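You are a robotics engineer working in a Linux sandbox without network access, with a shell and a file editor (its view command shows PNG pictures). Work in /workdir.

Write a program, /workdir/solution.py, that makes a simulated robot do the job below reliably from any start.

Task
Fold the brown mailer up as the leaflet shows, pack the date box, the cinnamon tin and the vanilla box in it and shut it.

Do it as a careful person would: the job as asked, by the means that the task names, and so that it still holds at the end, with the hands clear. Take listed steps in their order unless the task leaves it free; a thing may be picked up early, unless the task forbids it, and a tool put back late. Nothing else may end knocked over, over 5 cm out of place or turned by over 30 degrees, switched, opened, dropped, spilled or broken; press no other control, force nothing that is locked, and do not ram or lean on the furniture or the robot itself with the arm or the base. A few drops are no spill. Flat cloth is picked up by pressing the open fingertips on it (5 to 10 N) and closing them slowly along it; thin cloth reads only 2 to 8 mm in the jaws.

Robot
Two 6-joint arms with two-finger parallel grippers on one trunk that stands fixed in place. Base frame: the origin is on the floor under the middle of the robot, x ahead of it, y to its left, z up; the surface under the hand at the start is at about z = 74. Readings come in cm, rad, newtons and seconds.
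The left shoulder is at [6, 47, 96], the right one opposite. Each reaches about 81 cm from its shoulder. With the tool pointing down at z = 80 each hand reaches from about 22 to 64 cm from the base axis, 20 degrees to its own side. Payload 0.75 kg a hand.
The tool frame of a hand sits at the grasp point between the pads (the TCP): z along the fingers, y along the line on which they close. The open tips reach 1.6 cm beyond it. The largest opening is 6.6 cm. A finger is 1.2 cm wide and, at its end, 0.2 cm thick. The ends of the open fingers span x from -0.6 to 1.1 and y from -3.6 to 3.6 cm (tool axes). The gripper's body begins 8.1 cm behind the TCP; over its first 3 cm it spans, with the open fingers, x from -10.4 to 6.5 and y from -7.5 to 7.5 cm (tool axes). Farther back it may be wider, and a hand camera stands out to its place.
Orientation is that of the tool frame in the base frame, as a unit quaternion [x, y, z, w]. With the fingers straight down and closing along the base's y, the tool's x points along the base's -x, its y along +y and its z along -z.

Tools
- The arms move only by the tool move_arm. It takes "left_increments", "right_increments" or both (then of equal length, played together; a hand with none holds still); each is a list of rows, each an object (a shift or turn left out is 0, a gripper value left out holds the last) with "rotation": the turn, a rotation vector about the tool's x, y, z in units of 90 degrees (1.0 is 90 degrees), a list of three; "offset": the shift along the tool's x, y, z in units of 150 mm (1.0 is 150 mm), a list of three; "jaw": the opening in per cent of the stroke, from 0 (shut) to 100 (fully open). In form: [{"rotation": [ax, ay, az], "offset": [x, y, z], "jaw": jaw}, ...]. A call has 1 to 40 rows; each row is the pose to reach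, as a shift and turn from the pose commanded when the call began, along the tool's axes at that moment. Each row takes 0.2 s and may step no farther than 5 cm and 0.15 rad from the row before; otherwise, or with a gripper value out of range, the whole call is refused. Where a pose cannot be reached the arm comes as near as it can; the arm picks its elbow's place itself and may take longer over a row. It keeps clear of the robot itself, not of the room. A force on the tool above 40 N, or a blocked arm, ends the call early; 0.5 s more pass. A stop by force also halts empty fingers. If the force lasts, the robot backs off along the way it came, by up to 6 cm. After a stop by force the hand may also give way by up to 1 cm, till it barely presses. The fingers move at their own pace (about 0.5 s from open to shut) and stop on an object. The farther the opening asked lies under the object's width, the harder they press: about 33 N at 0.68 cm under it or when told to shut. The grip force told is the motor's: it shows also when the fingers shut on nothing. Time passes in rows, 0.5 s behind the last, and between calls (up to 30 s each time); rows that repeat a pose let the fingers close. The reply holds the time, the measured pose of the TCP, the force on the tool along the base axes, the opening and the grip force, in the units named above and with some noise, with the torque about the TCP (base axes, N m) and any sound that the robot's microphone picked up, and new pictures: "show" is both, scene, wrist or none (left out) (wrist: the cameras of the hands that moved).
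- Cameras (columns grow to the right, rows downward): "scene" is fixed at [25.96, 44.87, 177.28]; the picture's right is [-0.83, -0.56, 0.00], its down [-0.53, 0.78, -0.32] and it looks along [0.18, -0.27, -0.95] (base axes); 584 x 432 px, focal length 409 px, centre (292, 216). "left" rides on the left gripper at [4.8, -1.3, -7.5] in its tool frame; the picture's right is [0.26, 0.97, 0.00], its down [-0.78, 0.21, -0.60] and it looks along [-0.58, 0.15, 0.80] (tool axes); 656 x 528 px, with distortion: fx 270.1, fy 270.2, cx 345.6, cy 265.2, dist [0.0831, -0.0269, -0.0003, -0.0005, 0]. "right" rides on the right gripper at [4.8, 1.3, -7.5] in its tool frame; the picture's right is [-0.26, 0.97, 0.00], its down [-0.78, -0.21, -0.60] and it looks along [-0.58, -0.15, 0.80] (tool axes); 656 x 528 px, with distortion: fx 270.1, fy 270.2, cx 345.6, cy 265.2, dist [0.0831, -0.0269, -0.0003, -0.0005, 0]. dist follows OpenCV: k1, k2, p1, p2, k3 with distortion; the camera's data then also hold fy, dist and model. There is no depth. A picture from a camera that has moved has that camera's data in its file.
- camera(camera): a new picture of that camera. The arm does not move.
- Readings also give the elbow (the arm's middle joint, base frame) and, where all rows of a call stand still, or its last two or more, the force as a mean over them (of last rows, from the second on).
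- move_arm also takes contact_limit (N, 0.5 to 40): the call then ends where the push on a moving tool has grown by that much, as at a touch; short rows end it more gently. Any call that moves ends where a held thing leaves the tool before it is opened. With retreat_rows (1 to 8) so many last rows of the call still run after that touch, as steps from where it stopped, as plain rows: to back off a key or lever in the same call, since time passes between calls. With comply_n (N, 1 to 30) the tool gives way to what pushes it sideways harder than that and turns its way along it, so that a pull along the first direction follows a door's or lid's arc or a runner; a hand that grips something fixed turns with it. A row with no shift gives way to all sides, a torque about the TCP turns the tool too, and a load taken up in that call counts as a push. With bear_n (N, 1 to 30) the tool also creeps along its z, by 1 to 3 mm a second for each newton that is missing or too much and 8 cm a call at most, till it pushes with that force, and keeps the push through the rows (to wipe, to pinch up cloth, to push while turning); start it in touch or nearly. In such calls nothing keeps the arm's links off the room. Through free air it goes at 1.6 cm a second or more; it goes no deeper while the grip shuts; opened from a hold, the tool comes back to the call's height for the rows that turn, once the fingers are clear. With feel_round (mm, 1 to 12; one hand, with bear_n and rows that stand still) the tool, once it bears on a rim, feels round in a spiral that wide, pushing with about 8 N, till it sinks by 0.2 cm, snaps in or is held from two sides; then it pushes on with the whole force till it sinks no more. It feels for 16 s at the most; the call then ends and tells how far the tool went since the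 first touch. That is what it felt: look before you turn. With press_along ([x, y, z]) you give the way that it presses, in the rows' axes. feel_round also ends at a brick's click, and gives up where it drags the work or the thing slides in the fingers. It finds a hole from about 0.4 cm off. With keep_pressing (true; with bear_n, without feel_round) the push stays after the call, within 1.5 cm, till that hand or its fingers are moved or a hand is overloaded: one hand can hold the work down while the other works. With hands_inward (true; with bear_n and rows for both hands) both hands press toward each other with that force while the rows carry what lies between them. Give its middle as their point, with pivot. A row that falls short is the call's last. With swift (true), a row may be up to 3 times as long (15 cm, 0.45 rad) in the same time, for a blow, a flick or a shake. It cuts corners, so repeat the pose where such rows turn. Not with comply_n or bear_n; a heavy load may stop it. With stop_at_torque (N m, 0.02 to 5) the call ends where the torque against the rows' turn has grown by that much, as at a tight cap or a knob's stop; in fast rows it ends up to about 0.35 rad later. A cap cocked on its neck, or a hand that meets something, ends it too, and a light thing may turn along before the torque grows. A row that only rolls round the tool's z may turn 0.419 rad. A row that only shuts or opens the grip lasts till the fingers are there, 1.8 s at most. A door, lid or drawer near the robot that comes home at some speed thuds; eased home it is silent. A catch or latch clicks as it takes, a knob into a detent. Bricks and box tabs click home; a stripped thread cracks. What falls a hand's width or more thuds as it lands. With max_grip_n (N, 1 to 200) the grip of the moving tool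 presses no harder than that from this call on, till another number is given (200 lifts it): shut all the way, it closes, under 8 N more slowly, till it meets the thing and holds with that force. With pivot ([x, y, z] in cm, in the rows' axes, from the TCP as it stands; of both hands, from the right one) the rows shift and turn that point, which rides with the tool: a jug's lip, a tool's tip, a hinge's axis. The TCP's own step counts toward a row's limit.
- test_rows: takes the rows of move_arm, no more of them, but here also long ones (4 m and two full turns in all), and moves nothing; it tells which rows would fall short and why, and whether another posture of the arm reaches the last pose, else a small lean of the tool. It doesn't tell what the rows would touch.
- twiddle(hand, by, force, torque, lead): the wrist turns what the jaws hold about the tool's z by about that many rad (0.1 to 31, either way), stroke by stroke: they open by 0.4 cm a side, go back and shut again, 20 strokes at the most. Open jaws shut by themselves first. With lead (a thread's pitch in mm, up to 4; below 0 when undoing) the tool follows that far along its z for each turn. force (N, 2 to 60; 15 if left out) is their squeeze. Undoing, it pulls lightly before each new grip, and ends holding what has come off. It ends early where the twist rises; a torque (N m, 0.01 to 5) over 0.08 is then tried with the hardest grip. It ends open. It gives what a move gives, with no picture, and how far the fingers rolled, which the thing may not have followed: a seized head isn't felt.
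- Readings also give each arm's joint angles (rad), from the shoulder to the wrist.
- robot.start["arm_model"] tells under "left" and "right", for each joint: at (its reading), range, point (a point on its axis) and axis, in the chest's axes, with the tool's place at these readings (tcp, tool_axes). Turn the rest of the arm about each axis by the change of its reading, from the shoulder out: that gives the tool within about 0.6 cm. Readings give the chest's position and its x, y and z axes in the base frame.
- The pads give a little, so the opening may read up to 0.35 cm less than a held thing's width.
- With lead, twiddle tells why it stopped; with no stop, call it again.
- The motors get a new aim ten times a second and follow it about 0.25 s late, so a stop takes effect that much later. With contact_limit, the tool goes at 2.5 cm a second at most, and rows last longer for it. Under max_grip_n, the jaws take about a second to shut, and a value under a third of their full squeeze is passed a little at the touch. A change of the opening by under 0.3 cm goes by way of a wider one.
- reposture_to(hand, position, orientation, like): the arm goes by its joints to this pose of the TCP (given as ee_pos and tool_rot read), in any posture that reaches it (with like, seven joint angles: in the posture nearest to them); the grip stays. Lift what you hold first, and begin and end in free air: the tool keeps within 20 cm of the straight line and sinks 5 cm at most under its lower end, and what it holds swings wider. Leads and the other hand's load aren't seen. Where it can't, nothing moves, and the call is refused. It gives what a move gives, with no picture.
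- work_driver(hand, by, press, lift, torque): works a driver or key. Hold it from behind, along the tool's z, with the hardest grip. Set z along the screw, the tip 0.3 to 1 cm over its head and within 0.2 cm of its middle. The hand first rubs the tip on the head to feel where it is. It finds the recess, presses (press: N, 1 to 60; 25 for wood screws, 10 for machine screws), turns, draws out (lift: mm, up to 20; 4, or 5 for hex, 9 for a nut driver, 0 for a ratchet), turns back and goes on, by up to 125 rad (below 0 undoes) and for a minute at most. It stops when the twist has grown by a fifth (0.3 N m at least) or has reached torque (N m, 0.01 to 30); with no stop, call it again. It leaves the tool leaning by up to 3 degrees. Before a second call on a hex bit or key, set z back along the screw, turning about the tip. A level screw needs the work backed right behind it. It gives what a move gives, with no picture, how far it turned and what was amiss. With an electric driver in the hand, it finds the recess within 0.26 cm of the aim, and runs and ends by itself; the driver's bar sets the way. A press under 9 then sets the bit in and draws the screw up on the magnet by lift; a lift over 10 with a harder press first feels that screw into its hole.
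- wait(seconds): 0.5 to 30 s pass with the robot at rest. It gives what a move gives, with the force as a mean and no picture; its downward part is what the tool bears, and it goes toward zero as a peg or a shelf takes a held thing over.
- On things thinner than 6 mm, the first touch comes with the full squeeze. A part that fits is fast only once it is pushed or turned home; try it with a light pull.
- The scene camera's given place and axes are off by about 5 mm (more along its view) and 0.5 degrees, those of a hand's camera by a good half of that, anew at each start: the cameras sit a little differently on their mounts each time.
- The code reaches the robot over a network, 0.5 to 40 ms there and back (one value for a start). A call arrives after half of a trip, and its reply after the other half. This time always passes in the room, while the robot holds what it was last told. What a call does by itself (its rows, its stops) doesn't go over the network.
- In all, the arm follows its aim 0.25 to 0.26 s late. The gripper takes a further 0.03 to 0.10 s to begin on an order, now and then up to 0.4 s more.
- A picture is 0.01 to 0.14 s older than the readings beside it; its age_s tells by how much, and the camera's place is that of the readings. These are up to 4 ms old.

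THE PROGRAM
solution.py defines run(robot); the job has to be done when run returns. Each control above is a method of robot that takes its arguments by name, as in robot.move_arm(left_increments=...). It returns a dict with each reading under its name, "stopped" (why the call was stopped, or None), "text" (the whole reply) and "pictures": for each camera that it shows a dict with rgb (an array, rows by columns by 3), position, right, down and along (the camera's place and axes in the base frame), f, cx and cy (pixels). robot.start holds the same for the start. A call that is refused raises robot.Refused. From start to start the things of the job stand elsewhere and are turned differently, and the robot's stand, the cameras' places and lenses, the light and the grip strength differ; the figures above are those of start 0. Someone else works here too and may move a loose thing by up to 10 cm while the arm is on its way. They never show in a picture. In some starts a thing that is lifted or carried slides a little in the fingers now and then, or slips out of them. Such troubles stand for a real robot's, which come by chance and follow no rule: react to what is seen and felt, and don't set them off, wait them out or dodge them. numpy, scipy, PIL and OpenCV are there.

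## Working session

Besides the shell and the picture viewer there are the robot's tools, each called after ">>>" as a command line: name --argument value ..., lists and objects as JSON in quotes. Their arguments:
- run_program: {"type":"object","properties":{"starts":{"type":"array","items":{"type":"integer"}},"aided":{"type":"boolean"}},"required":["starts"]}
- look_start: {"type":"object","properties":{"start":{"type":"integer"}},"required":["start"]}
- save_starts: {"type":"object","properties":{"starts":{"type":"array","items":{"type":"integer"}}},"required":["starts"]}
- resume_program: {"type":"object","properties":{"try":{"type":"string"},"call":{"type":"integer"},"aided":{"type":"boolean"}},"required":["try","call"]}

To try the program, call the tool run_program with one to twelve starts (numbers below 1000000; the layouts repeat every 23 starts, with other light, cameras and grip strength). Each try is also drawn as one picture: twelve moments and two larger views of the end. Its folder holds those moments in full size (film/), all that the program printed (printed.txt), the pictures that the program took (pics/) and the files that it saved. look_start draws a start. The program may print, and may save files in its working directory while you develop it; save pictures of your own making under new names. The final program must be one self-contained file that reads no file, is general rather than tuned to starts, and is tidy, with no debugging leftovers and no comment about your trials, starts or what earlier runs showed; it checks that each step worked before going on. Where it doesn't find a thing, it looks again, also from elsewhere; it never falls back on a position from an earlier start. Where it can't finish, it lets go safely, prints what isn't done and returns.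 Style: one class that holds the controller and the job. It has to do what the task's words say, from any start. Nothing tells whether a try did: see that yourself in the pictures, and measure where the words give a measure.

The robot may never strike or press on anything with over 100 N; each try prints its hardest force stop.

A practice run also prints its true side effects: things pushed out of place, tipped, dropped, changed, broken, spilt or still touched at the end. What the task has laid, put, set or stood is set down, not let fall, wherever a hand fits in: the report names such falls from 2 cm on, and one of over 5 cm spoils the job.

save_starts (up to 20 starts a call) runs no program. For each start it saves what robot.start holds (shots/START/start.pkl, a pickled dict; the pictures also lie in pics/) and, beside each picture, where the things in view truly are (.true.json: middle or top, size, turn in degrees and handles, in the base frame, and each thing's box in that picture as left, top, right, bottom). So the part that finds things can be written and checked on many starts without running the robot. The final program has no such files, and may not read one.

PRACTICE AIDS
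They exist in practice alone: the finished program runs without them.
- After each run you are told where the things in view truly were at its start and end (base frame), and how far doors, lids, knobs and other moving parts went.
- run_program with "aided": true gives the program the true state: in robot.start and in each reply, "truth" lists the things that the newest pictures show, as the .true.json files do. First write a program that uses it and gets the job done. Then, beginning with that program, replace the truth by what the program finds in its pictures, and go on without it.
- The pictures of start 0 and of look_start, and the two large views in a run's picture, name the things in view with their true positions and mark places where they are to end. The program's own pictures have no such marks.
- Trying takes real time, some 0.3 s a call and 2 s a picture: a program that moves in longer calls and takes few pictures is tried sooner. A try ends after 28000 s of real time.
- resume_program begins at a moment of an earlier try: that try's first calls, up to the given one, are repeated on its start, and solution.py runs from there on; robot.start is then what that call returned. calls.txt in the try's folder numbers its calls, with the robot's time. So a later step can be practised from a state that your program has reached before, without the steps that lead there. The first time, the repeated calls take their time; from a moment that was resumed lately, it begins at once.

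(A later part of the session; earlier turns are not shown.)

```bash
cd /workdir; cat src/p3_way.py src/p5_fold.py
```

```text
    # ------------------------------------------------------------------------------------ keeping clear

    def arm_points(self, hand, q, jaw):
        """The fingers, the rest of the hand and the arm's links, as balls."""
        frame, joints, _ = self.links(hand, q)
        fingers, palm = (place(frame, np.vstack([half, half * (1, -1, 1)]))
                         for half in (FINGER[0] + (0, jaw / 2, 0), np.vstack([part[0] for part in PALM])))
        links = np.vstack([np.linspace(joints[3], joints[2], 8), np.linspace(joints[2], joints[0], 8)])
        return balls(fingers), balls(palm), balls(links, ARM_RADIUS)

    def panel(self, name, state={}):
        """Where a panel of the blank's drawing is. A state may name other folds and another place of the box."""
        return state.get("box", self.box) @ panel_frames({**self.folds, **state})[name]

    def card_points(self, state={}, names=PANELS):
        """Points all over these panels of the mailer."""
        if self.box is None or not names:
            return NOTHING
        box, frames = state.get("box", self.box), panel_frames({**self.folds, **state})
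        return balls(np.vstack([place(box @ frames[name], PANEL_POINTS[name]) for name in names]), CARD / 2)

    def assume(self, state):
        self.box = state.get("box", self.box)
        self.folds = {name: state.get(name, angle) for name, angle in self.folds.items()}

    @contextlib.contextmanager
    def imagining(self, state):
        before = dict(self.folds, box=self.box)
        self.assume(state)
        try:
            yield
        finally:
            self.assume(before)

    def surroundings(self, hand):
        """All that a hand must keep off besides the mailer."""
        other = OTHER[hand]
        return np.vstack([self.clutter, *self.arm_points(other, self.aim[other], self.jaw[other])])

    def clearance(self, hand, q, jaw, things, touched=NOTHING):
        """How near (cm) the arm comes to the table, the stand and things; the fingers may meet `touched`."""
        frame = self.forward(hand, q)

        def gap(others, solids, inner):
            local = (others[:, :3] - frame[:3, 3]) @ frame[:3, :3]
            near = np.abs(local + (0, 0, 10)).max(1) < 22
            local = local[near]
            local[:, 1] = np.abs(local[:, 1]) - inner
            return min(((planes[:, :3] @ local.T + planes[:, 3:]).max(0) - others[near, 3]).min(initial=9)
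                       for _, planes in solids)

        fingers, palm, links = self.arm_points(hand, q, jaw)
        column = balls(self.shoulder[hand] - np.outer((0, 5, 10), UP), 6.0)
        everything = np.vstack([things, touched])
        parts = np.vstack([fingers, palm, links[:12]])
        stand = np.hypot(np.maximum(parts[:, 0] - STAND_FRONT, 0), np.maximum(parts[:, 2] - STAND_TOP, 0))
        tall = everything[everything[:, 2] + everything[:, 3] > links[:, 2].min() - 9]
        arm = cdist(links[:, :3], tall[:, :3]) - tall[:, 3] - ARM_RADIUS
        return min(gap(things, [FINGER], jaw / 2), gap(np.vstack([everything, column]), PALM, 0), arm.min(initial=9),
                   (stand - parts[:, 3]).min() - 0.5, palm[:, 2].min() - TABLE, links[:, 2].min() - ARM_RADIUS - TABLE,
                   fingers[:, 2].min() - TABLE + 3 * (len(touched) > 0))

    def travel(self, hand, goal):
        """Takes the arm to these joint angles by a way that is clear."""
        things, start = np.vstack([self.surroundings(hand), self.card_points()]), self.aim[hand]
        ends = [self.clearance(hand, q, self.jaw[hand], things) - 0.3 for q in (start, goal)]

        def clear(a, b):
            for q in np.linspace(a, b, int(np.abs(b - a).max() / 0.05) + 2):
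                margins = [end + 4 * np.abs(q - at).max() for end, at in zip(ends, (start, goal))]
                if self.clearance(hand, q, self.jaw[hand], things) < min(2.5, *margins):
                    return False
            return True

        raised = [[q - (0, lift, 0, 0, 0, 0) for q in (start, goal)] for lift in (0.15, 0.3, 0.5, 0.8)]
        routes = [[]] + [route for pair in raised for route in (pair[:1], pair[1:], pair)]
        chance = np.random.default_rng(0)
        routes += [[np.clip(q + chance.normal(0, (0.25, 0.25, 0.3, 0.5, 0.5, 0.5)), LOW, HIGH) for q in raised[k % 4]]
                   for k in range(300)]
        for route in routes:
            stops = [start, *route, goal]
            if all(clear(a, b) for a, b in zip(stops, stops[1:])):
                for q in stops[1:]:
                    self.swing(hand, q)
                return
        raise RuntimeError(f"the {hand} arm has no clear way")

    def card_gap(self, state, things):
        """How near (cm) the mailer comes to the stand and to things."""
        points = self.card_points(state)[:, :3]
        stand = np.hypot(np.maximum(points[:, 0] - STAND_FRONT, 0),
                         np.maximum(np.maximum(points[:, 2] - STAND_TOP, STAND_BOTTOM - points[:, 2]), 0))
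        gaps = cKDTree(points).query(things[:, :3], distance_upper_bound=12)[0] - things[:, 3]
        return min(stand.min(), gaps.min(initial=9))

    def vetted(self, hand, plans, things=None, margin=0.8):
        """Those plans that the arm can follow clear of everything, each with its joint angles. A plan has steps:
        a tool pose, an opening and the mailer's state. It names the panels that the fingers touch, and may say
        that it goes on from given joint angles or that it moves the mailer."""
        things = self.surroundings(hand) if things is None else things
        for plan in plans:
            path, jaws, states = zip(*plan["steps"])
            touch = plan.get("touch", ())
            rest = [name for name in PANELS if name not in touch]
            if "from" in plan:
                chains = [self.track(hand, plan["from"], path, 99, 9)[1:]]
            else:
                chains = [self.track(hand, q, path[1:], 99, 9) for q in self.postures(hand, path[0])
                          if self.leeway(q[None]) > 0.03]
            chains = [chain for chain in chains if self.leeway(chain) > 0.03]
            chains.sort(key=lambda chain: 0.02 * np.abs(chain[0] - self.aim[hand]).sum() - min(self.leeway(chain), 0.3))
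            for chain in chains:
                if all(self.clearance(hand, q, jaw, np.vstack([things, self.card_points(state, rest)]),
                                      self.card_points(state, touch)) > margin
                       and ("box" not in state or self.card_gap(state, things) > 1.2)
                       for q, jaw, state in list(zip(chain, jaws, states))[::-1]):
                    yield dict(plan, chain=chain, path=path)
                    break

    def approach(self, hand, plans, things=None):
        """Goes to the start of the first plan that the arm can follow, and returns it."""
        for plan in self.vetted(hand, plans, things):
            self.travel(hand, plan["chain"][0])
            return plan
        raise RuntimeError(f"the {hand} hand cannot get to its work")

    @staticmethod
    def stay_at(frame):
        return {"steps": [(frame, STROKE, {})]}

    def follow(self, hand, steps, **options):
        return self.follow_all({hand: steps}, **options)

    def follow_all(self, plans, **options):
        """Takes one hand or both through steps of their plans."""
        stopped = self.drive({hand: [(frame, state.get("push", np.zeros(3)), jaw) for frame, jaw, state in steps]
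                              for hand, steps in plans.items()}, **options)
        for steps in plans.values():
            self.assume(steps[-1][2])
        return stopped

    def bearing(self, hand, point):
        """The heading (degrees) from the shoulder to a point."""
        x, y, _ = point - self.shoulder[hand]
        return np.degrees(np.arctan2(y, x))

    def park(self, hand):
        """Takes the hand aside, out of the scene camera's view of the work."""
        self.approach(hand, [self.stay_at(tool((32, -60 * SIDE[hand], TABLE + 26), -25 * SIDE[hand], 5))])

    # ------------------------------------------------------------------------------------ calibration

    def viewpoints(self, hand, target, roll, tilt, height):
        """Tool poses from which the hand's camera looks at a point on the table, or as near it as it can."""
        axis = np.array([-0.58, -0.15 * SIDE[hand], 0.8])
        home = unit((self.shoulder[hand] - target) * (1, 1, 0))
        for back in (0, 5, 10, 15, 20, -6, -12):
            for swerve in (0, 25, -25):
                frame = tool(target + back * home + height * UP, self.bearing(hand, target) + swerve, tilt, roll)
                eye, sight = place(frame, (4.8, 0, -7.5)), frame[:3, :3] @ axis
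                seen = eye + sight * (eye[2] - TABLE) / max(-sight[2], 0.6)
                yield self.stay_at(shift((target + back * home - seen) * (1, 1, 0)) @ frame)

    def calibrate(self):
        """Learns where hands and cameras truly are from pictures of the flat blank."""
        stations = ((0, 0, 16, 4), (75, 20, 12, 8), (0, 25, 12, 14), (-75, 35, 10, 0), (-70, 0, 16, 12),
                    (0, -15, 12, -3), (90, 45, 12, 2))
        sightings, fingers = [self.find_blank()], []
        for hand in HANDS:
            views = []
            for roll, tilt, height, v in stations:
                try:
                    self.approach(hand, self.viewpoints(hand, place(self.box, (0, v, 0)), roll, tilt, height))
                except RuntimeError:
                    continue
                views.append(self.look(hand))
                yaw = np.arctan2(self.box[1, 0], self.box[0, 0])
                frame = self.search_blank(views[-1], self.box[:2, 3], 8, yaw + np.radians(np.arange(-12, 13, 2)))
                match = self.fit_blank(views[-1], frame, np.array([1, 1, 1, 0.05, 0.05, 0.05]))[1]
                if len(match[0]) > 60:
                    sightings.append((views[-1], match))
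            fingers.append((views[0], self.match_fingers(views)))
            self.park(hand)
        self.sightings = sightings, fingers
        return self.adjust(sightings, fingers)


    # ---------------------------------------------------------------------------------------- holding down

    def felt(self, hand):
        return np.array(self.reply[f"{hand}_wrist_force"])

    def bear(self, hand, force):
        """Presses down until the tool feels this force."""
        for _ in range(12):
            missing = force - self.felt(hand)[2]
            if abs(missing) < 1 + force / 10:
                return
            self.move(hand, push=self.push[hand] - np.clip(0.6 * missing, -10, 6) * UP, hold=1)

    def touch_down(self, hand, plan, force):
        """Lowers the fingertips along a plan's first steps on to what lies there, and presses on it."""
        self.travel(hand, plan["chain"][0])
        self.move(hand, plan["path"][1], jaw=STROKE)
        self.move(hand, shift(0.05 * UP) @ plan["path"][2], step=0.5, hold=1)
        self.bear(hand, force)

    def give_way(self, hand, tip=TIP):
        """Takes the place where a fingertip has got to as the aim."""
        gap = place(self.here(hand), tip) - place(self.aimed(hand), tip)
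        self.steer(hand, self.track(hand, self.aim[hand], [shift(gap) @ self.aimed(hand)])[-1], False)

    def lift_off(self, hand):
        """Takes the pressing fingertips off."""
        self.move(hand)
        self.move(hand, shift(6 * UP) @ self.aimed(hand))

    def lies_flat(self, name):
        return name is None or abs(self.folds[name]) < 4 and self.lies_flat(PANELS[name][0])

    def press_plans(self, hand, spots):
        """Ways to set the open fingertips on spots (u, v) of panels that lie flat, the most upright first."""
        for tilt, spot, swerve, roll in itertools.product(range(0, 46, 9), spots, (0, 20, -20, 40, -40), (0, 180)):
            point = place(self.box, (*spot, CARD))
            heading, corner = self.bearing(hand, point) + swerve, TIP + (0.5 - roll / 180, 0, 0)
            yield {"steps": [(tool(point + height * UP, heading, tilt, roll, corner), STROKE, {}) for height in (6, 1, 0)],
                   "touch": [name for name in PANELS if self.lies_flat(name)]}

    def swept(self, hand, plan):
        """All the room that a hand and the mailer take up during a plan."""
        parts = [part for q, (_, jaw, _) in zip(plan["chain"], plan["steps"]) for part in self.arm_points(hand, q, jaw)]
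        return np.vstack(parts + [self.card_points(state, self.moved_by(state)) for _, _, state in plan["steps"]])

    @staticmethod
    def moved_by(state):
        """The panels that move with these creases."""
        names = []
        for name, (parent, *_) in PANELS.items():
            if name in state or parent in names:
                names.append(name)
        return names

    # ---------------------------------------------------------------------------------------- ploughing

    def plough_plans(self, name, contacts):
        """Ways to lift a flat panel by pushing the rear fingertip against its edge: friction carries it.
        A contact is a point of the edge and the heading of the push, both on the blank."""
        for (u, v, heading), tilt, roll in itertools.product(contacts, (15, 5), (90, -90)):
            tip, along = TIP - (0, np.sign(roll) * STROKE / 2, 0), about_z(np.radians(heading))[:, 0]
            facing = self.box @ tool((0, 0, 0), heading, tilt, roll)
            states = [{name: angle} for angle in (0, 0, 0, *range(0, 43, 7))]
            points = [place(self.box, (u, v, height) - 0.7 * along) for height in (4.5, 0.9, 0.05)]
            points += [place(self.panel(name, state), (u, v, 0.1)) for state in states[3:]]
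            yield {"steps": [(pose(facing[:3, :3], point) @ shift(-tip), STROKE, state)
                             for point, state in zip(points, states)],
                   "touch": [name], "tip": tip, "spots": list(self.spots_along((u, v), along[:2])),
                   "ways": [self.panel(name, state)[:3, :3] @ along for state in states[3:]]}

    def spots_along(self, start, way):
        """Spots well inside flat panels on a line over the blank, the farthest first."""
        flat = [np.float32(PANELS[name][3]) for name in PANELS if self.lies_flat(name)]
        for distance in range(48, 17, -3):
            spot = start + distance * way
            if all(any(cv2.pointPolygonTest(shape, tuple(spot + gap), True) > -0.4 for shape in flat)
                   for gap in ((0, 0), (3, 0), (0, 3), (-3, 0), (0, -3))):
                yield spot

    def plough(self, hand, plan, force):
        """Follows a plough plan while the other hand holds the blank. Returns how high the edge came."""
        path, tip, ways = plan["path"], plan["tip"], plan["ways"]
        self.touch_down(hand, plan, 4)
        down = self.push[hand][2] + 2
        for _ in range(8):
            self.give_way(hand, tip)
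            self.move(hand, push=7 * ways[0] + down * UP, hold=1)
            if -self.felt(hand) @ ways[0] > max(self.felt(hand)[2], 0) + 3.5:
                break
            down += np.clip(0.5 * (self.felt(hand)[2] - 2), -1.5, 5)
        push, height = force, 0.0
        self.move(hand, push=push * ways[0] + (down + 1) * UP, hold=1)
        self.give_way(hand, tip)
        offset = shift(place(self.aimed(hand), tip) - place(path[3], tip))
        for waypoint, way in zip(path[4:], ways[1:]):
            push = min(push + 0.6 * (force + self.felt(hand) @ way), force + 8)
            self.move(hand, offset @ waypoint, push=push * way, step=0.3)
            if -self.felt(hand) @ way < 6:
                break
            height = place(self.here(hand), tip)[2] - TABLE
        else:
            self.move(hand, push=(0, 0, 0), step=1.0)
        self.move(hand, shift(-2.5 * ways[0] + UP) @ self.aimed(hand), step=1.5)
        return height

    # ------------------------------------------------------------------------------ scooping and pinching

    @staticmethod
    def pinch_pose(point, heading, roll):
        """The tool's pose on the blank's drawing when it pinches the card with its fingertips at a point."""
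        return tool((*point, CARD / 2), heading, 90, roll)

    def scoop_steps(self, name, pinch, depth, state):
        """Slips the lower finger under a panel's raised edge and lifts the panel till it lies along the finger."""
        under = self.panel(name, state) @ shift((STROKE - CARD) / 2 * UP) @ pinch
        tip = TIP - (0, np.sign(under[2, 1]) * STROKE / 2, 0)
        edge = place(self.panel(name) @ pinch, TIP - (0, 0, depth))
        edge[2] = max(edge[2] - 1.45, TABLE + 0.45)
        inward = unit(under[:3, 2] * (1, 1, 0))
        points = [edge - 3.5 * inward + 5 * UP, edge - 1.8 * inward, edge + 0.9 * inward]
        return [(pose(under[:3, :3], point) @ shift(-tip), STROKE, {}) for point in points] + [(under, STROKE, state)]

    def held_steps(self, name, pinch, states):
        return [(self.panel(name, state) @ pinch, 0, state) for state in states]

    def let_go(self, hand, opening=2.5, back=6):
        """Opens a pinch and draws the fingers off."""
        self.move(hand, jaw=opening, hold=1)
        self.move(hand, self.aimed(hand) @ shift((0, 0, -back)), step=1.5)

    def carry_states(self, start, goal):
        """The box sliding and turning from one place on the table to another."""
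        return [{"box": box} for box in between(start, goal, 3.0, 0.15)]

    # ------------------------------------------------------------------------------ the front and back walls

    def ear_plans(self, wall, raising):
        """Ways to scoop up a wall's left ear and pinch it, and then, if raising, to turn the wall past upright."""
        ear, sign = f"left {wall} ear", 1 if wall == "back" else -1
        for angle, entry, skew in itertools.product((45, 55), (10, 0, -15, -30), (33, 27) if raising else (0,)):
            along = about_z(np.radians(-sign * entry))[:2, 0]
            first = self.pinch_pose((-15.75, sign * (10.2 + entry / 25)) + 3.3 * along, -sign * entry, -sign * 90)
            pinch = self.pinch_pose((-12.1, sign * 11.1), -sign * skew, -sign * 90) if raising else first
            states = [{ear: angle}] + [{wall: OVERBEND * part, ear: np.interp(part, (0, 0.7), (angle, 5))}
                                       for part in np.linspace(0, 1, 10)[1:] if raising]
            steps = self.scoop_steps(ear, first, 3.3, states[0]) + self.scoop_steps(ear, pinch, 3.3, states[0])[-1:]
            yield {"steps": steps + self.held_steps(ear, pinch, states), "touch": [ear, wall], "pinch": pinch}

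    def plan_ear(self, wall, raising):
        """Plans for holding the blank down, for lifting the wall's left ear and for what is done with it."""
        ear, sign = f"left {wall} ear", 1 if wall == "back" else -1
        contacts = [(-15.75, sign * 11.7, -sign * heading) for heading in (18, 26, 34, 42)]
        contacts += [(-14.6, sign * 12.4, -sign * 58), (-15.75, sign * 9.2, 0)]
        with self.imagining({ear: max(self.folds[ear], 17)}):
            work = next(self.vetted("left", self.ear_plans(wall, raising), self.clutter), None)
        if work:
            scoop = self.swept("left", dict(work, steps=work["steps"][:6]))
            with self.imagining({ear: 0}):
                for plough in self.vetted("left", self.plough_plans(ear, contacts), self.clutter):
                    room = np.vstack([self.clutter, scoop, self.swept("left", plough)])
                    for holding in self.vetted("right", self.press_plans("right", plough["spots"]), room, 1.2):
                        return holding, plough, work
        return None

    def pinch_ear(self, wall, raising):
        """Gets a wall's left ear off the table and between the left fingers. Returns the plan that is begun."""
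        ear = f"left {wall} ear"
        holding, plough, _ = self.plan_ear(wall, raising)
        self.touch_down("right", holding, 26)
        for _ in range(3):
            if self.folds[ear] < 12:
                self.folds[ear] = max(self.folds[ear], np.degrees(np.arcsin(self.plough("left", plough, 18) / 5.75)) - 20)
                self.note("left", "ploughed %.0f" % self.folds[ear])
        plan = self.approach("left", self.ear_plans(wall, raising), self.clutter)
        self.follow("left", plan["steps"][1:2], step=1.5)
        self.follow("left", plan["steps"][2:5], step=0.8)
        self.follow("left", plan["steps"][5:6], step=0.7, hold=2)
        self.lift_off("right")
        return plan
```

```bash
cd /workdir; cat src/p6_work.py src/p7_job.py
```

```text
    # ------------------------------------------------------------------------------ pinching and pushing

    def pinch_plans(self, name, spots, headings, then=(), opening=5.0):
        """Ways to take a panel that stands free between the fingers, and then to take it through states."""
        for heading, spot, roll in itertools.product(headings, spots, (90, -90)):
            pinch = self.pinch_pose(spot, heading, roll)
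            there = self.panel(name) @ pinch
            steps = [(there @ shift((0, 0, -back)), opening, {}) for back in (7, 3.5, 0)]
            yield {"steps": steps + self.held_steps(name, pinch, [{}, *then]), "touch": self.neighbours(name)}

    def neighbours(self, name):
        """A panel and those that go on from it in its plane."""
        return [name] + [other for other, (parent, *_) in PANELS.items() if parent == name and abs(self.folds[other]) < 30
                         or other == PANELS[name][0] and abs(self.folds[name]) < 30]

    def pinch(self, hand, plans, things=None, margin=0.8):
        """Pinches a panel by the first plan that the arm can follow, and returns the plan's further steps."""
        steps = self.begin(hand, plans, margin, things)
        self.follow(hand, steps[:2], step=1.5)
        self.follow(hand, steps[2:3], hold=4)
        return steps[3:]

    def holding_steps(self, hand, name, states):
        """The steps that take the panel which a hand holds through states."""
        return self.held_steps(name, np.linalg.inv(self.panel(name)) @ self.aimed(hand), states)

    def against(self, name, state, frame, jaw, face=-1):
        """The tool's pose, shifted till the fingers just touch a panel's outer face (or, with 1, its inner one)."""
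        panel, half = self.panel(name, state), FINE_FINGER[0] + (0, jaw / 2, 0)
        points = place(np.linalg.inv(panel) @ frame, np.vstack([half, half * (1, -1, 1)]))
        gap = (face * (points[over_panel(name, points), 2] - CARD / 2)).min(initial=9) - CARD / 2
        return shift(-face * gap * panel[:3, 2]) @ frame

    def push_plans(self, name, spots, states, facings, force, off=1.5, also=(), jaw=0):
        """Ways to take a panel through states with the fingertips on its outer face, on one spot or on one for each
        state. A facing is the tool's heading, tilt and roll in the mailer's frame, at the start and at the end."""
        states = [dict(state, push=force * (k > 0) * self.panel(name, state)[:3, 2]) for k, state in enumerate(states)]
        spots = np.broadcast_to(spots, (len(states), 2))
        for first, last in facings:
            frames = [pose((self.ground() @ tool((0, 0, 0), *facing))[:3, :3], place(self.panel(name, state), (*spot, 0)))
                      for state, spot, facing in zip(states, spots, np.linspace(first, last, len(states)))]
            steps = [(self.against(name, state, frame @ shift(-TIP), jaw), jaw, state) for frame, state in zip(frames, states)]
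            near = shift(-off * self.panel(name, states[0])[:3, 2]) @ steps[0][0]
            yield {"steps": [(near @ shift((0, 0, -5)), jaw, {}), (near, jaw, {})] + steps, "touch": [name, *also]}

    def ground(self):
        """The frame of the panel that the mailer lies on: its floor or its back wall."""
        return max(self.box, self.panel("back"), key=lambda frame: frame[2, 2])

    @staticmethod
    def on_back(frame, angle):
        """The state of the mailer lying on its back wall, with the floor raised by an angle."""
        return {"back": angle, "box": frame @ np.linalg.inv(panel_frames({"back": angle})["back"])}

    def rocked(self, angle):
        """The mailer's pose when it is rocked back about its back crease."""
        return self.box @ turn((1, 0, 0), -angle, (0, 6.15, 0))

    def ear_push_plans(self, side, wall, last_angle):
        ear, sign = f"{side} {wall} ear", 1 if wall == "back" else -1
        inward, toward = 90 + 90 * SIDE[side], -SIDE[side] * sign
        facings = [((inward + toward * first, tilt, roll), (inward + toward * last, tilt, roll))
                   for last, first, tilt, roll in (((30, -10, 50, 180), (30, -10, 50, 90)) if sign > 0 else ((15, -10, 35, 90), (15, -10, 35, -90)))]
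        states = [{ear: angle} for angle in np.linspace(self.folds[ear], last_angle, 9)]
        return self.push_plans(ear, (14.6 * SIDE[side], 10.2 * sign), states, facings, 2.0)

    def roll_plans(self, side):
        """Ways to stand a side's outer wall up, to roll its inner wall over and to squeeze the two together."""
        sign, (outer, top, inner) = SIDE[side], (f"{side} {name}" for name in ("outer", "top", "inner"))
        rolled = (self.folds[top] + self.folds[inner]) / 2
        states = [{outer: angle} for angle in np.linspace(self.folds[outer], 90, 5)]
        states += [{outer: 90, top: angle, inner: angle} for angle in np.linspace(rolled, 90, 10)[1:]]
        for v, skew, roll in itertools.product((-1, -2, 0), (0, 12, 24), (90, -90)):
            steps = []
            for state in states:
                wall = self.panel(outer, state)
                spot = place(self.panel(inner, state), (22.8 * sign, v, 0))
                across = place(np.linalg.inv(wall), spot)[2]
                roll_angle = state.get(top, 0)
                jaw = min(STROKE * (state[outer] - self.folds[outer]) / (90 - self.folds[outer]),
                          across + np.interp(roll_angle, (45, 55, 80), (9, 1.5, 0)))
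                facing = wall @ self.pinch_pose((0, 0), 90 + sign * (90 - skew), roll)
                lead = TIP + (0, np.sign(facing[:3, 1] @ wall[:3, 2]) * jaw / 2, 0)
                frame = pose(facing[:3, :3], spot) @ shift(-lead)
                if roll_angle < 30:
                    frame = self.against(inner, state, frame, jaw)
                steps.append((frame, jaw, dict(state, push=2.5 * (roll_angle < 70) * self.panel(inner, state)[:3, 2])))
            near = shift(-1.5 * self.panel(inner)[:3, 2]) @ steps[0][0]
            yield {"steps": [(near @ shift((0, 0, -5)), 0, {}), (near, 0, {})] + steps,
                   "touch": [outer, top, inner, f"{side} front ear", f"{side} back ear"]}

    def flap_plans(self, side):
        """Ways to scoop up a side's flap and to raise it."""
        sign, outer, inner = SIDE[side], f"{side} outer", f"{side} inner"
        for angle, entry, roll in itertools.product((45, 55), (0, 15, -15), (90, -90)):
            pinch = self.pinch_pose((22.5 * sign, -2.5), 90 + 90 * sign + entry, roll)
            under = shift((STROKE - CARD) / 2 * UP) @ pinch
            steps = self.scoop_steps(inner, pinch, 3.0, {outer: angle})[:3]
            tip = TIP - (0, np.sign(steps[0][0][2, 1]) * STROKE / 2, 0)
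            for raised in np.arange(5, 86, 10):
                frame = self.panel(inner, {outer: max(raised, angle)}) @ under
                spot = place(self.panel(inner, {outer: raised}), (sign * np.interp(raised, (0, angle), (24.3, 22.5)), -2.5, 0))
                steps.append((pose(frame[:3, :3], spot) @ shift(-tip), STROKE, {outer: raised}))
            yield {"steps": steps, "touch": [outer, f"{side} top", inner]}

    @staticmethod
    def creased(angle):
        """The back wall folded forward, with its ears bent out of the side walls' way."""
        ears = np.interp(angle, (100, 150), (0, -55))
        return {"back": angle, "left back ear": ears, "right back ear": ears}

    def ramp_plans(self):
        """Ways to hold the right fingers where the right back ear comes down on them and is bent back."""
        ear, last = "right back ear", self.creased(CREASE)
        for tilt, heading, roll in itertools.product((60, 55, 64), (180, 165, 195), (180, 0)):
            facing = self.box @ tool((0, 0, 0), heading, tilt, roll)
            frame = pose(facing[:3, :3], place(self.panel(ear, last), (13.3, 10.4, CARD))) @ shift(-TIP)
            frame = self.against(ear, last, frame, 0, 1)
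            steps = [(frame, 0, self.creased(angle)) for angle in np.linspace(90, CREASE, 12)]
            yield {"steps": [(frame @ shift((0, 0, -6)), 0, {})] + steps, "touch": [ear, "right outer"]}

    # ------------------------------------------------------------------------------------ the side walls

    def begin(self, hand, plans, margin=0.8, things=None):
        """Goes to the start of the first plan that the arm can follow, and returns its further steps."""
        for plan in self.vetted(hand, plans, things, margin):
            self.travel(hand, plan["chain"][0])
            self.move(hand, jaw=plan["steps"][0][1])
            return plan["steps"][1:]
        raise RuntimeError(f"the {hand} hand cannot get to its work")

    def withdraw(self, hand, back=7):
        self.move(hand, self.aimed(hand) @ shift((0, 0, -back)))

    def fold_ear(self, side, wall):
        """Creases an ear so far that it springs back to a right angle."""
        ear = f"{side} {wall} ear"
        steps = self.begin("left", self.ear_push_plans(side, wall, 148), -1.0)
        self.follow("left", steps, step=1.2, hold=1)
        self.robot.wait(seconds=12)
        self.follow("left", [(frame, jaw, {ear: state[ear]}) for frame, jaw, state in steps[-2:3:-1]], step=1.5)
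        self.withdraw("left")
        self.folds[ear] = 90
        self.observe()

    def raise_flap(self, side):
        """Has the right hand lift the mailer, slips a left finger under a side's flap and creases it upward."""
        outer, resting, holding = f"{side} outer", dict(self.folds, box=self.box), self.aimed("right")
        self.move("right", shift(3.5 * UP) @ holding, step=1, hold=1)
        self.box = shift(2 * UP) @ self.box
        self.park("left")
        self.observe()
        steps = self.begin("left", self.flap_plans(side), 0)
        self.follow("left", steps[:1], step=1.5)
        self.follow("left", steps[1:4], step=0.8, hold=1)
        self.move("right", holding, push=-15 * UP, step=1, hold=1)
        self.assume(resting)
        steps = next(self.vetted("left", self.flap_plans(side), margin=-1))["steps"]
        self.follow("left", steps[5:], step=1, hold=1)
        self.robot.wait(seconds=6)
        self.follow("left", steps[-2:5:-1], step=1.5)
        self.withdraw("left")
        self.folds[outer] = 42
        self.park("left")
        self.observe()

    def heard(self, sound):
        return sum(line.count(sound) for line in self.reply["text"].splitlines() if line.startswith("heard"))

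    def roll_side(self, side):
        """Rolls a side's inner wall over the ears and works its tabs into their slots."""
        sign = SIDE[side]
        steps = self.begin("left", self.roll_plans(side), -0.5)
        self.follow("left", steps[:6], step=1.2)
        self.follow("left", steps[6:13], step=0.8, hold=1)
        upright = self.aimed("left")[:3, :3]
        inward = np.sign(upright[:, 1] @ self.box[:3, 0]) * -sign

        def straddling(height, gap, lean=0):
            frame = pose(upright, place(self.box, (10.47 * sign, -1, height)))
            return turn(self.box[:3, 1], sign * lean, frame[:3, 3]) @ frame @ shift((0, inward * gap / 2, 0) - TIP)

        self.drive({"left": [(straddling(3.4, 3), np.zeros(3), 3), (straddling(3.5, 2), np.zeros(3), 2)]}, 0.45)
        self.move("left", straddling(3.6, 1.5), jaw=0, step=0.4, hold=3)
        clicks = 0
        for lean, jaw in ((4, 0), (-6, 0), (-12, 0), (-17, 0), (-12, 2.2), (-2, 1.7), (-2, 0), (-14, 0)):
            self.move("left", straddling(3.6, 0.9, lean), jaw=jaw, step=0.4, hold=2)
            clicks += self.heard("click")
            self.note("left", f"lean {lean} clicks {clicks} " + self.ang("left", "Router", "Rtop", "Rinner", "front", "back"))
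            if clicks > 1:
                break
        self.move("left", straddling(3.6, 0.8), step=0.4, hold=1)
        self.assume({f"{side} outer": 90, f"{side} top": 80, f"{side} inner": 100})

    def turn_round(self, station):
        """Carries the mailer by the wall that the left hand holds to a station, turning it counter-clockwise."""
        start = np.array([*self.box[:2, 3], np.arctan2(self.box[1, 0], self.box[0, 0])])
        states = [{"box": on_table(*np.add(spot, (3 * np.sin(np.pi * k / 18), 0, 0)))}
                  for k, spot in enumerate(np.linspace(start, (*station[:2], np.radians(station[2])), 19))]
        self.follow("left", self.holding_steps("left", "floor", states[1:]), step=2.0, hold=1)

    def fold_wing(self, hand, side):
        """Creases a wing so far that it springs back to a right angle."""
        wing, inward, toward = f"{side} wing", 90 + 90 * SIDE[side], -SIDE[side]
        states = [{wing: angle, "lid": lid} for angle, lid in zip(np.linspace(self.folds[wing], 152, 9),
                                                                 (0, 10, 14, 14, 14, 12, 8, 4, 0))]
        facings = [((inward - 10 * toward, 65, roll), (inward + 30 * toward, 65, roll)) for roll in (0, 180, 90, -90)]
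        steps = self.begin(hand, self.push_plans(wing, (14.3 * SIDE[side], 20.7), states, facings, 3.0), 0.5)
        self.follow(hand, steps, step=1.2, hold=1)
        self.robot.wait(seconds=12)
        self.follow(hand, [(frame, jaw, {wing: state[wing]}) for frame, jaw, state in steps[-2:3:-1]], step=1.5)
        self.withdraw(hand)
        self.assume({wing: 90, "lid": 0})
        self.observe()

    # ------------------------------------------------------------------------------------------ packing

    def berths(self, name):
        """Where a good's foot may be set down in the mailer. The hand fits in only with its fingers closing along
        the mailer, so the wide goods lie across; the long one lies along on top, and is leaned to get it there."""
        below = itertools.takewhile(lambda other: other != name, GOODS)
        height = CARD + sum(GOODS[other][2] for other in below)
        if GOODS[name][0] < 11:
            return [self.box @ shift((0, 0.3, height)) @ turn(UP, 90)]
        lean = turn((1, 0, 0), 20, (0, -GOODS[name][1] / 2, 0))
        return [self.box @ shift((0, 0, height)) @ lean @ turn(UP, yaw) for yaw in (0, 180)]

    def packing_plans(self, name, spot):
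        """Ways to take a good from where it lies and to set it down in the mailer."""
        length, width, _ = GOODS[name]
        grips = ((25, 0.9), (25, 0), (30, 0.9), (20, 0)) if length < 11 else ((0, 0), (12, 0), (24, 0))
        for swerve, (tilt, ahead), flip, berth in itertools.product((0, 12, -12, 24, -24), grips, (0, 180), self.berths(name)):
            grip = tool((ahead, 0, 0.55), 0, tilt, 180)
            taking, setting = spot @ turn(UP, flip + swerve) @ grip, berth @ grip
            over = shift((TABLE + 10 - berth[2, 3]) * UP) @ setting
            steps = [(shift(rise * UP) @ taking, min(width + 2.4, STROKE), {}) for rise in (8.5, 2.5, 0)]
            way = [shift(8.5 * UP) @ taking, *between(shift(8.5 * UP) @ taking, shift(-7 * self.box[:3, 1]) @ over, 8, 0.4),
                   over, shift(UP) @ setting, setting]
            yield {"steps": steps + [(frame, width + 0.6, {}) for frame in way]}

    def pack(self, name, spot):
        """Takes a good from where it lies and sets it down in the mailer."""
        steps = self.begin("right", self.packing_plans(name, spot), 0.1, self.surroundings("right")[len(self.clutter):])
        held = [(frame, 0, {}) for frame, *_ in steps[2:]]
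        self.follow("right", steps[:1])
        self.follow("right", steps[1:2], step=0.8, hold=1)
        self.move("right", jaw=0, hold=4)
        self.note("right", "gripped")
        self.follow("right", held[:-2], step=1.8, hold=1)
        self.follow("right", held[-2:-1], step=1.2, hold=1)
        self.follow("right", held[-1:], step=0.4, hold=1)
        self.note("right", "down")
        self.move("right", jaw=steps[-1][1], hold=2)
        self.follow("right", steps[-2:-5:-1], step=1.5)

    # ------------------------------------------------------------------------------------------ the lid

    def crease_flap(self):
        """Bends the tuck flap over, so far that it springs back half of the way and stays springy."""
        states = [{"flap": angle, "lid": 0.04 * angle} for angle in np.linspace(0, 92, 11)[1:]]
        steps = self.pinch("left", self.pinch_plans("flap", [(-6.4, 29.8)], (-35, -25, -15), states, 4.0), margin=0.2)
        self.note("left", "flap pinched")
        self.follow("left", steps, step=1.2, hold=1); self.note("left", self.ang("scene", "flap", "lid", "back"))
        self.robot.wait(seconds=8)
        self.follow("left", steps[-2:4:-1], step=1.5)
        self.let_go("left", 3, 6)
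        self.assume({"flap": 50, "lid": 0})

    def closing_states(self):
        """The flap is bent in first; then the lid comes down, with the flap just behind the front wall."""
        start = self.folds["lid"]
        states = [{"lid": start, "flap": angle} for angle in np.linspace(self.folds["flap"], 105, 5)]
        states += [{"lid": angle, "flap": np.interp(angle, (start, 50, 56, 66), (105, 112, 112, 108))}
                   for angle in (*np.linspace(start, 50, 7)[1:], 55, 60, 66)]
        return states + [{"lid": angle, "flap": 180 - angle} for angle in (74, 82, 90)]

    def lid_plans(self):
        """Ways to push the lid shut."""
        facings = [((heading, 70, roll), (heading, 20, roll)) for heading in (-90, -80, -100) for roll in (180, 0)]
        return self.push_plans("lid", (0, 21.5), self.closing_states()[4:], facings, 3.0, also=["flap"], jaw=5)

    def tuck_plans(self):
        """Ways to keep the flap bent with a fingertip and to guide it down behind the front wall."""
        spots = [(0, 29.9)] * 11 + [(0, 29.7), (0, 29.3), (0, 28.8)]
        facings = [((heading, tilt, roll), (heading, 68, roll)) for tilt in (48, 56, 64) for heading in (80, 65) for roll in (0, 180)]
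        return self.push_plans("flap", spots, self.closing_states()[:14], facings, 2.5)
```

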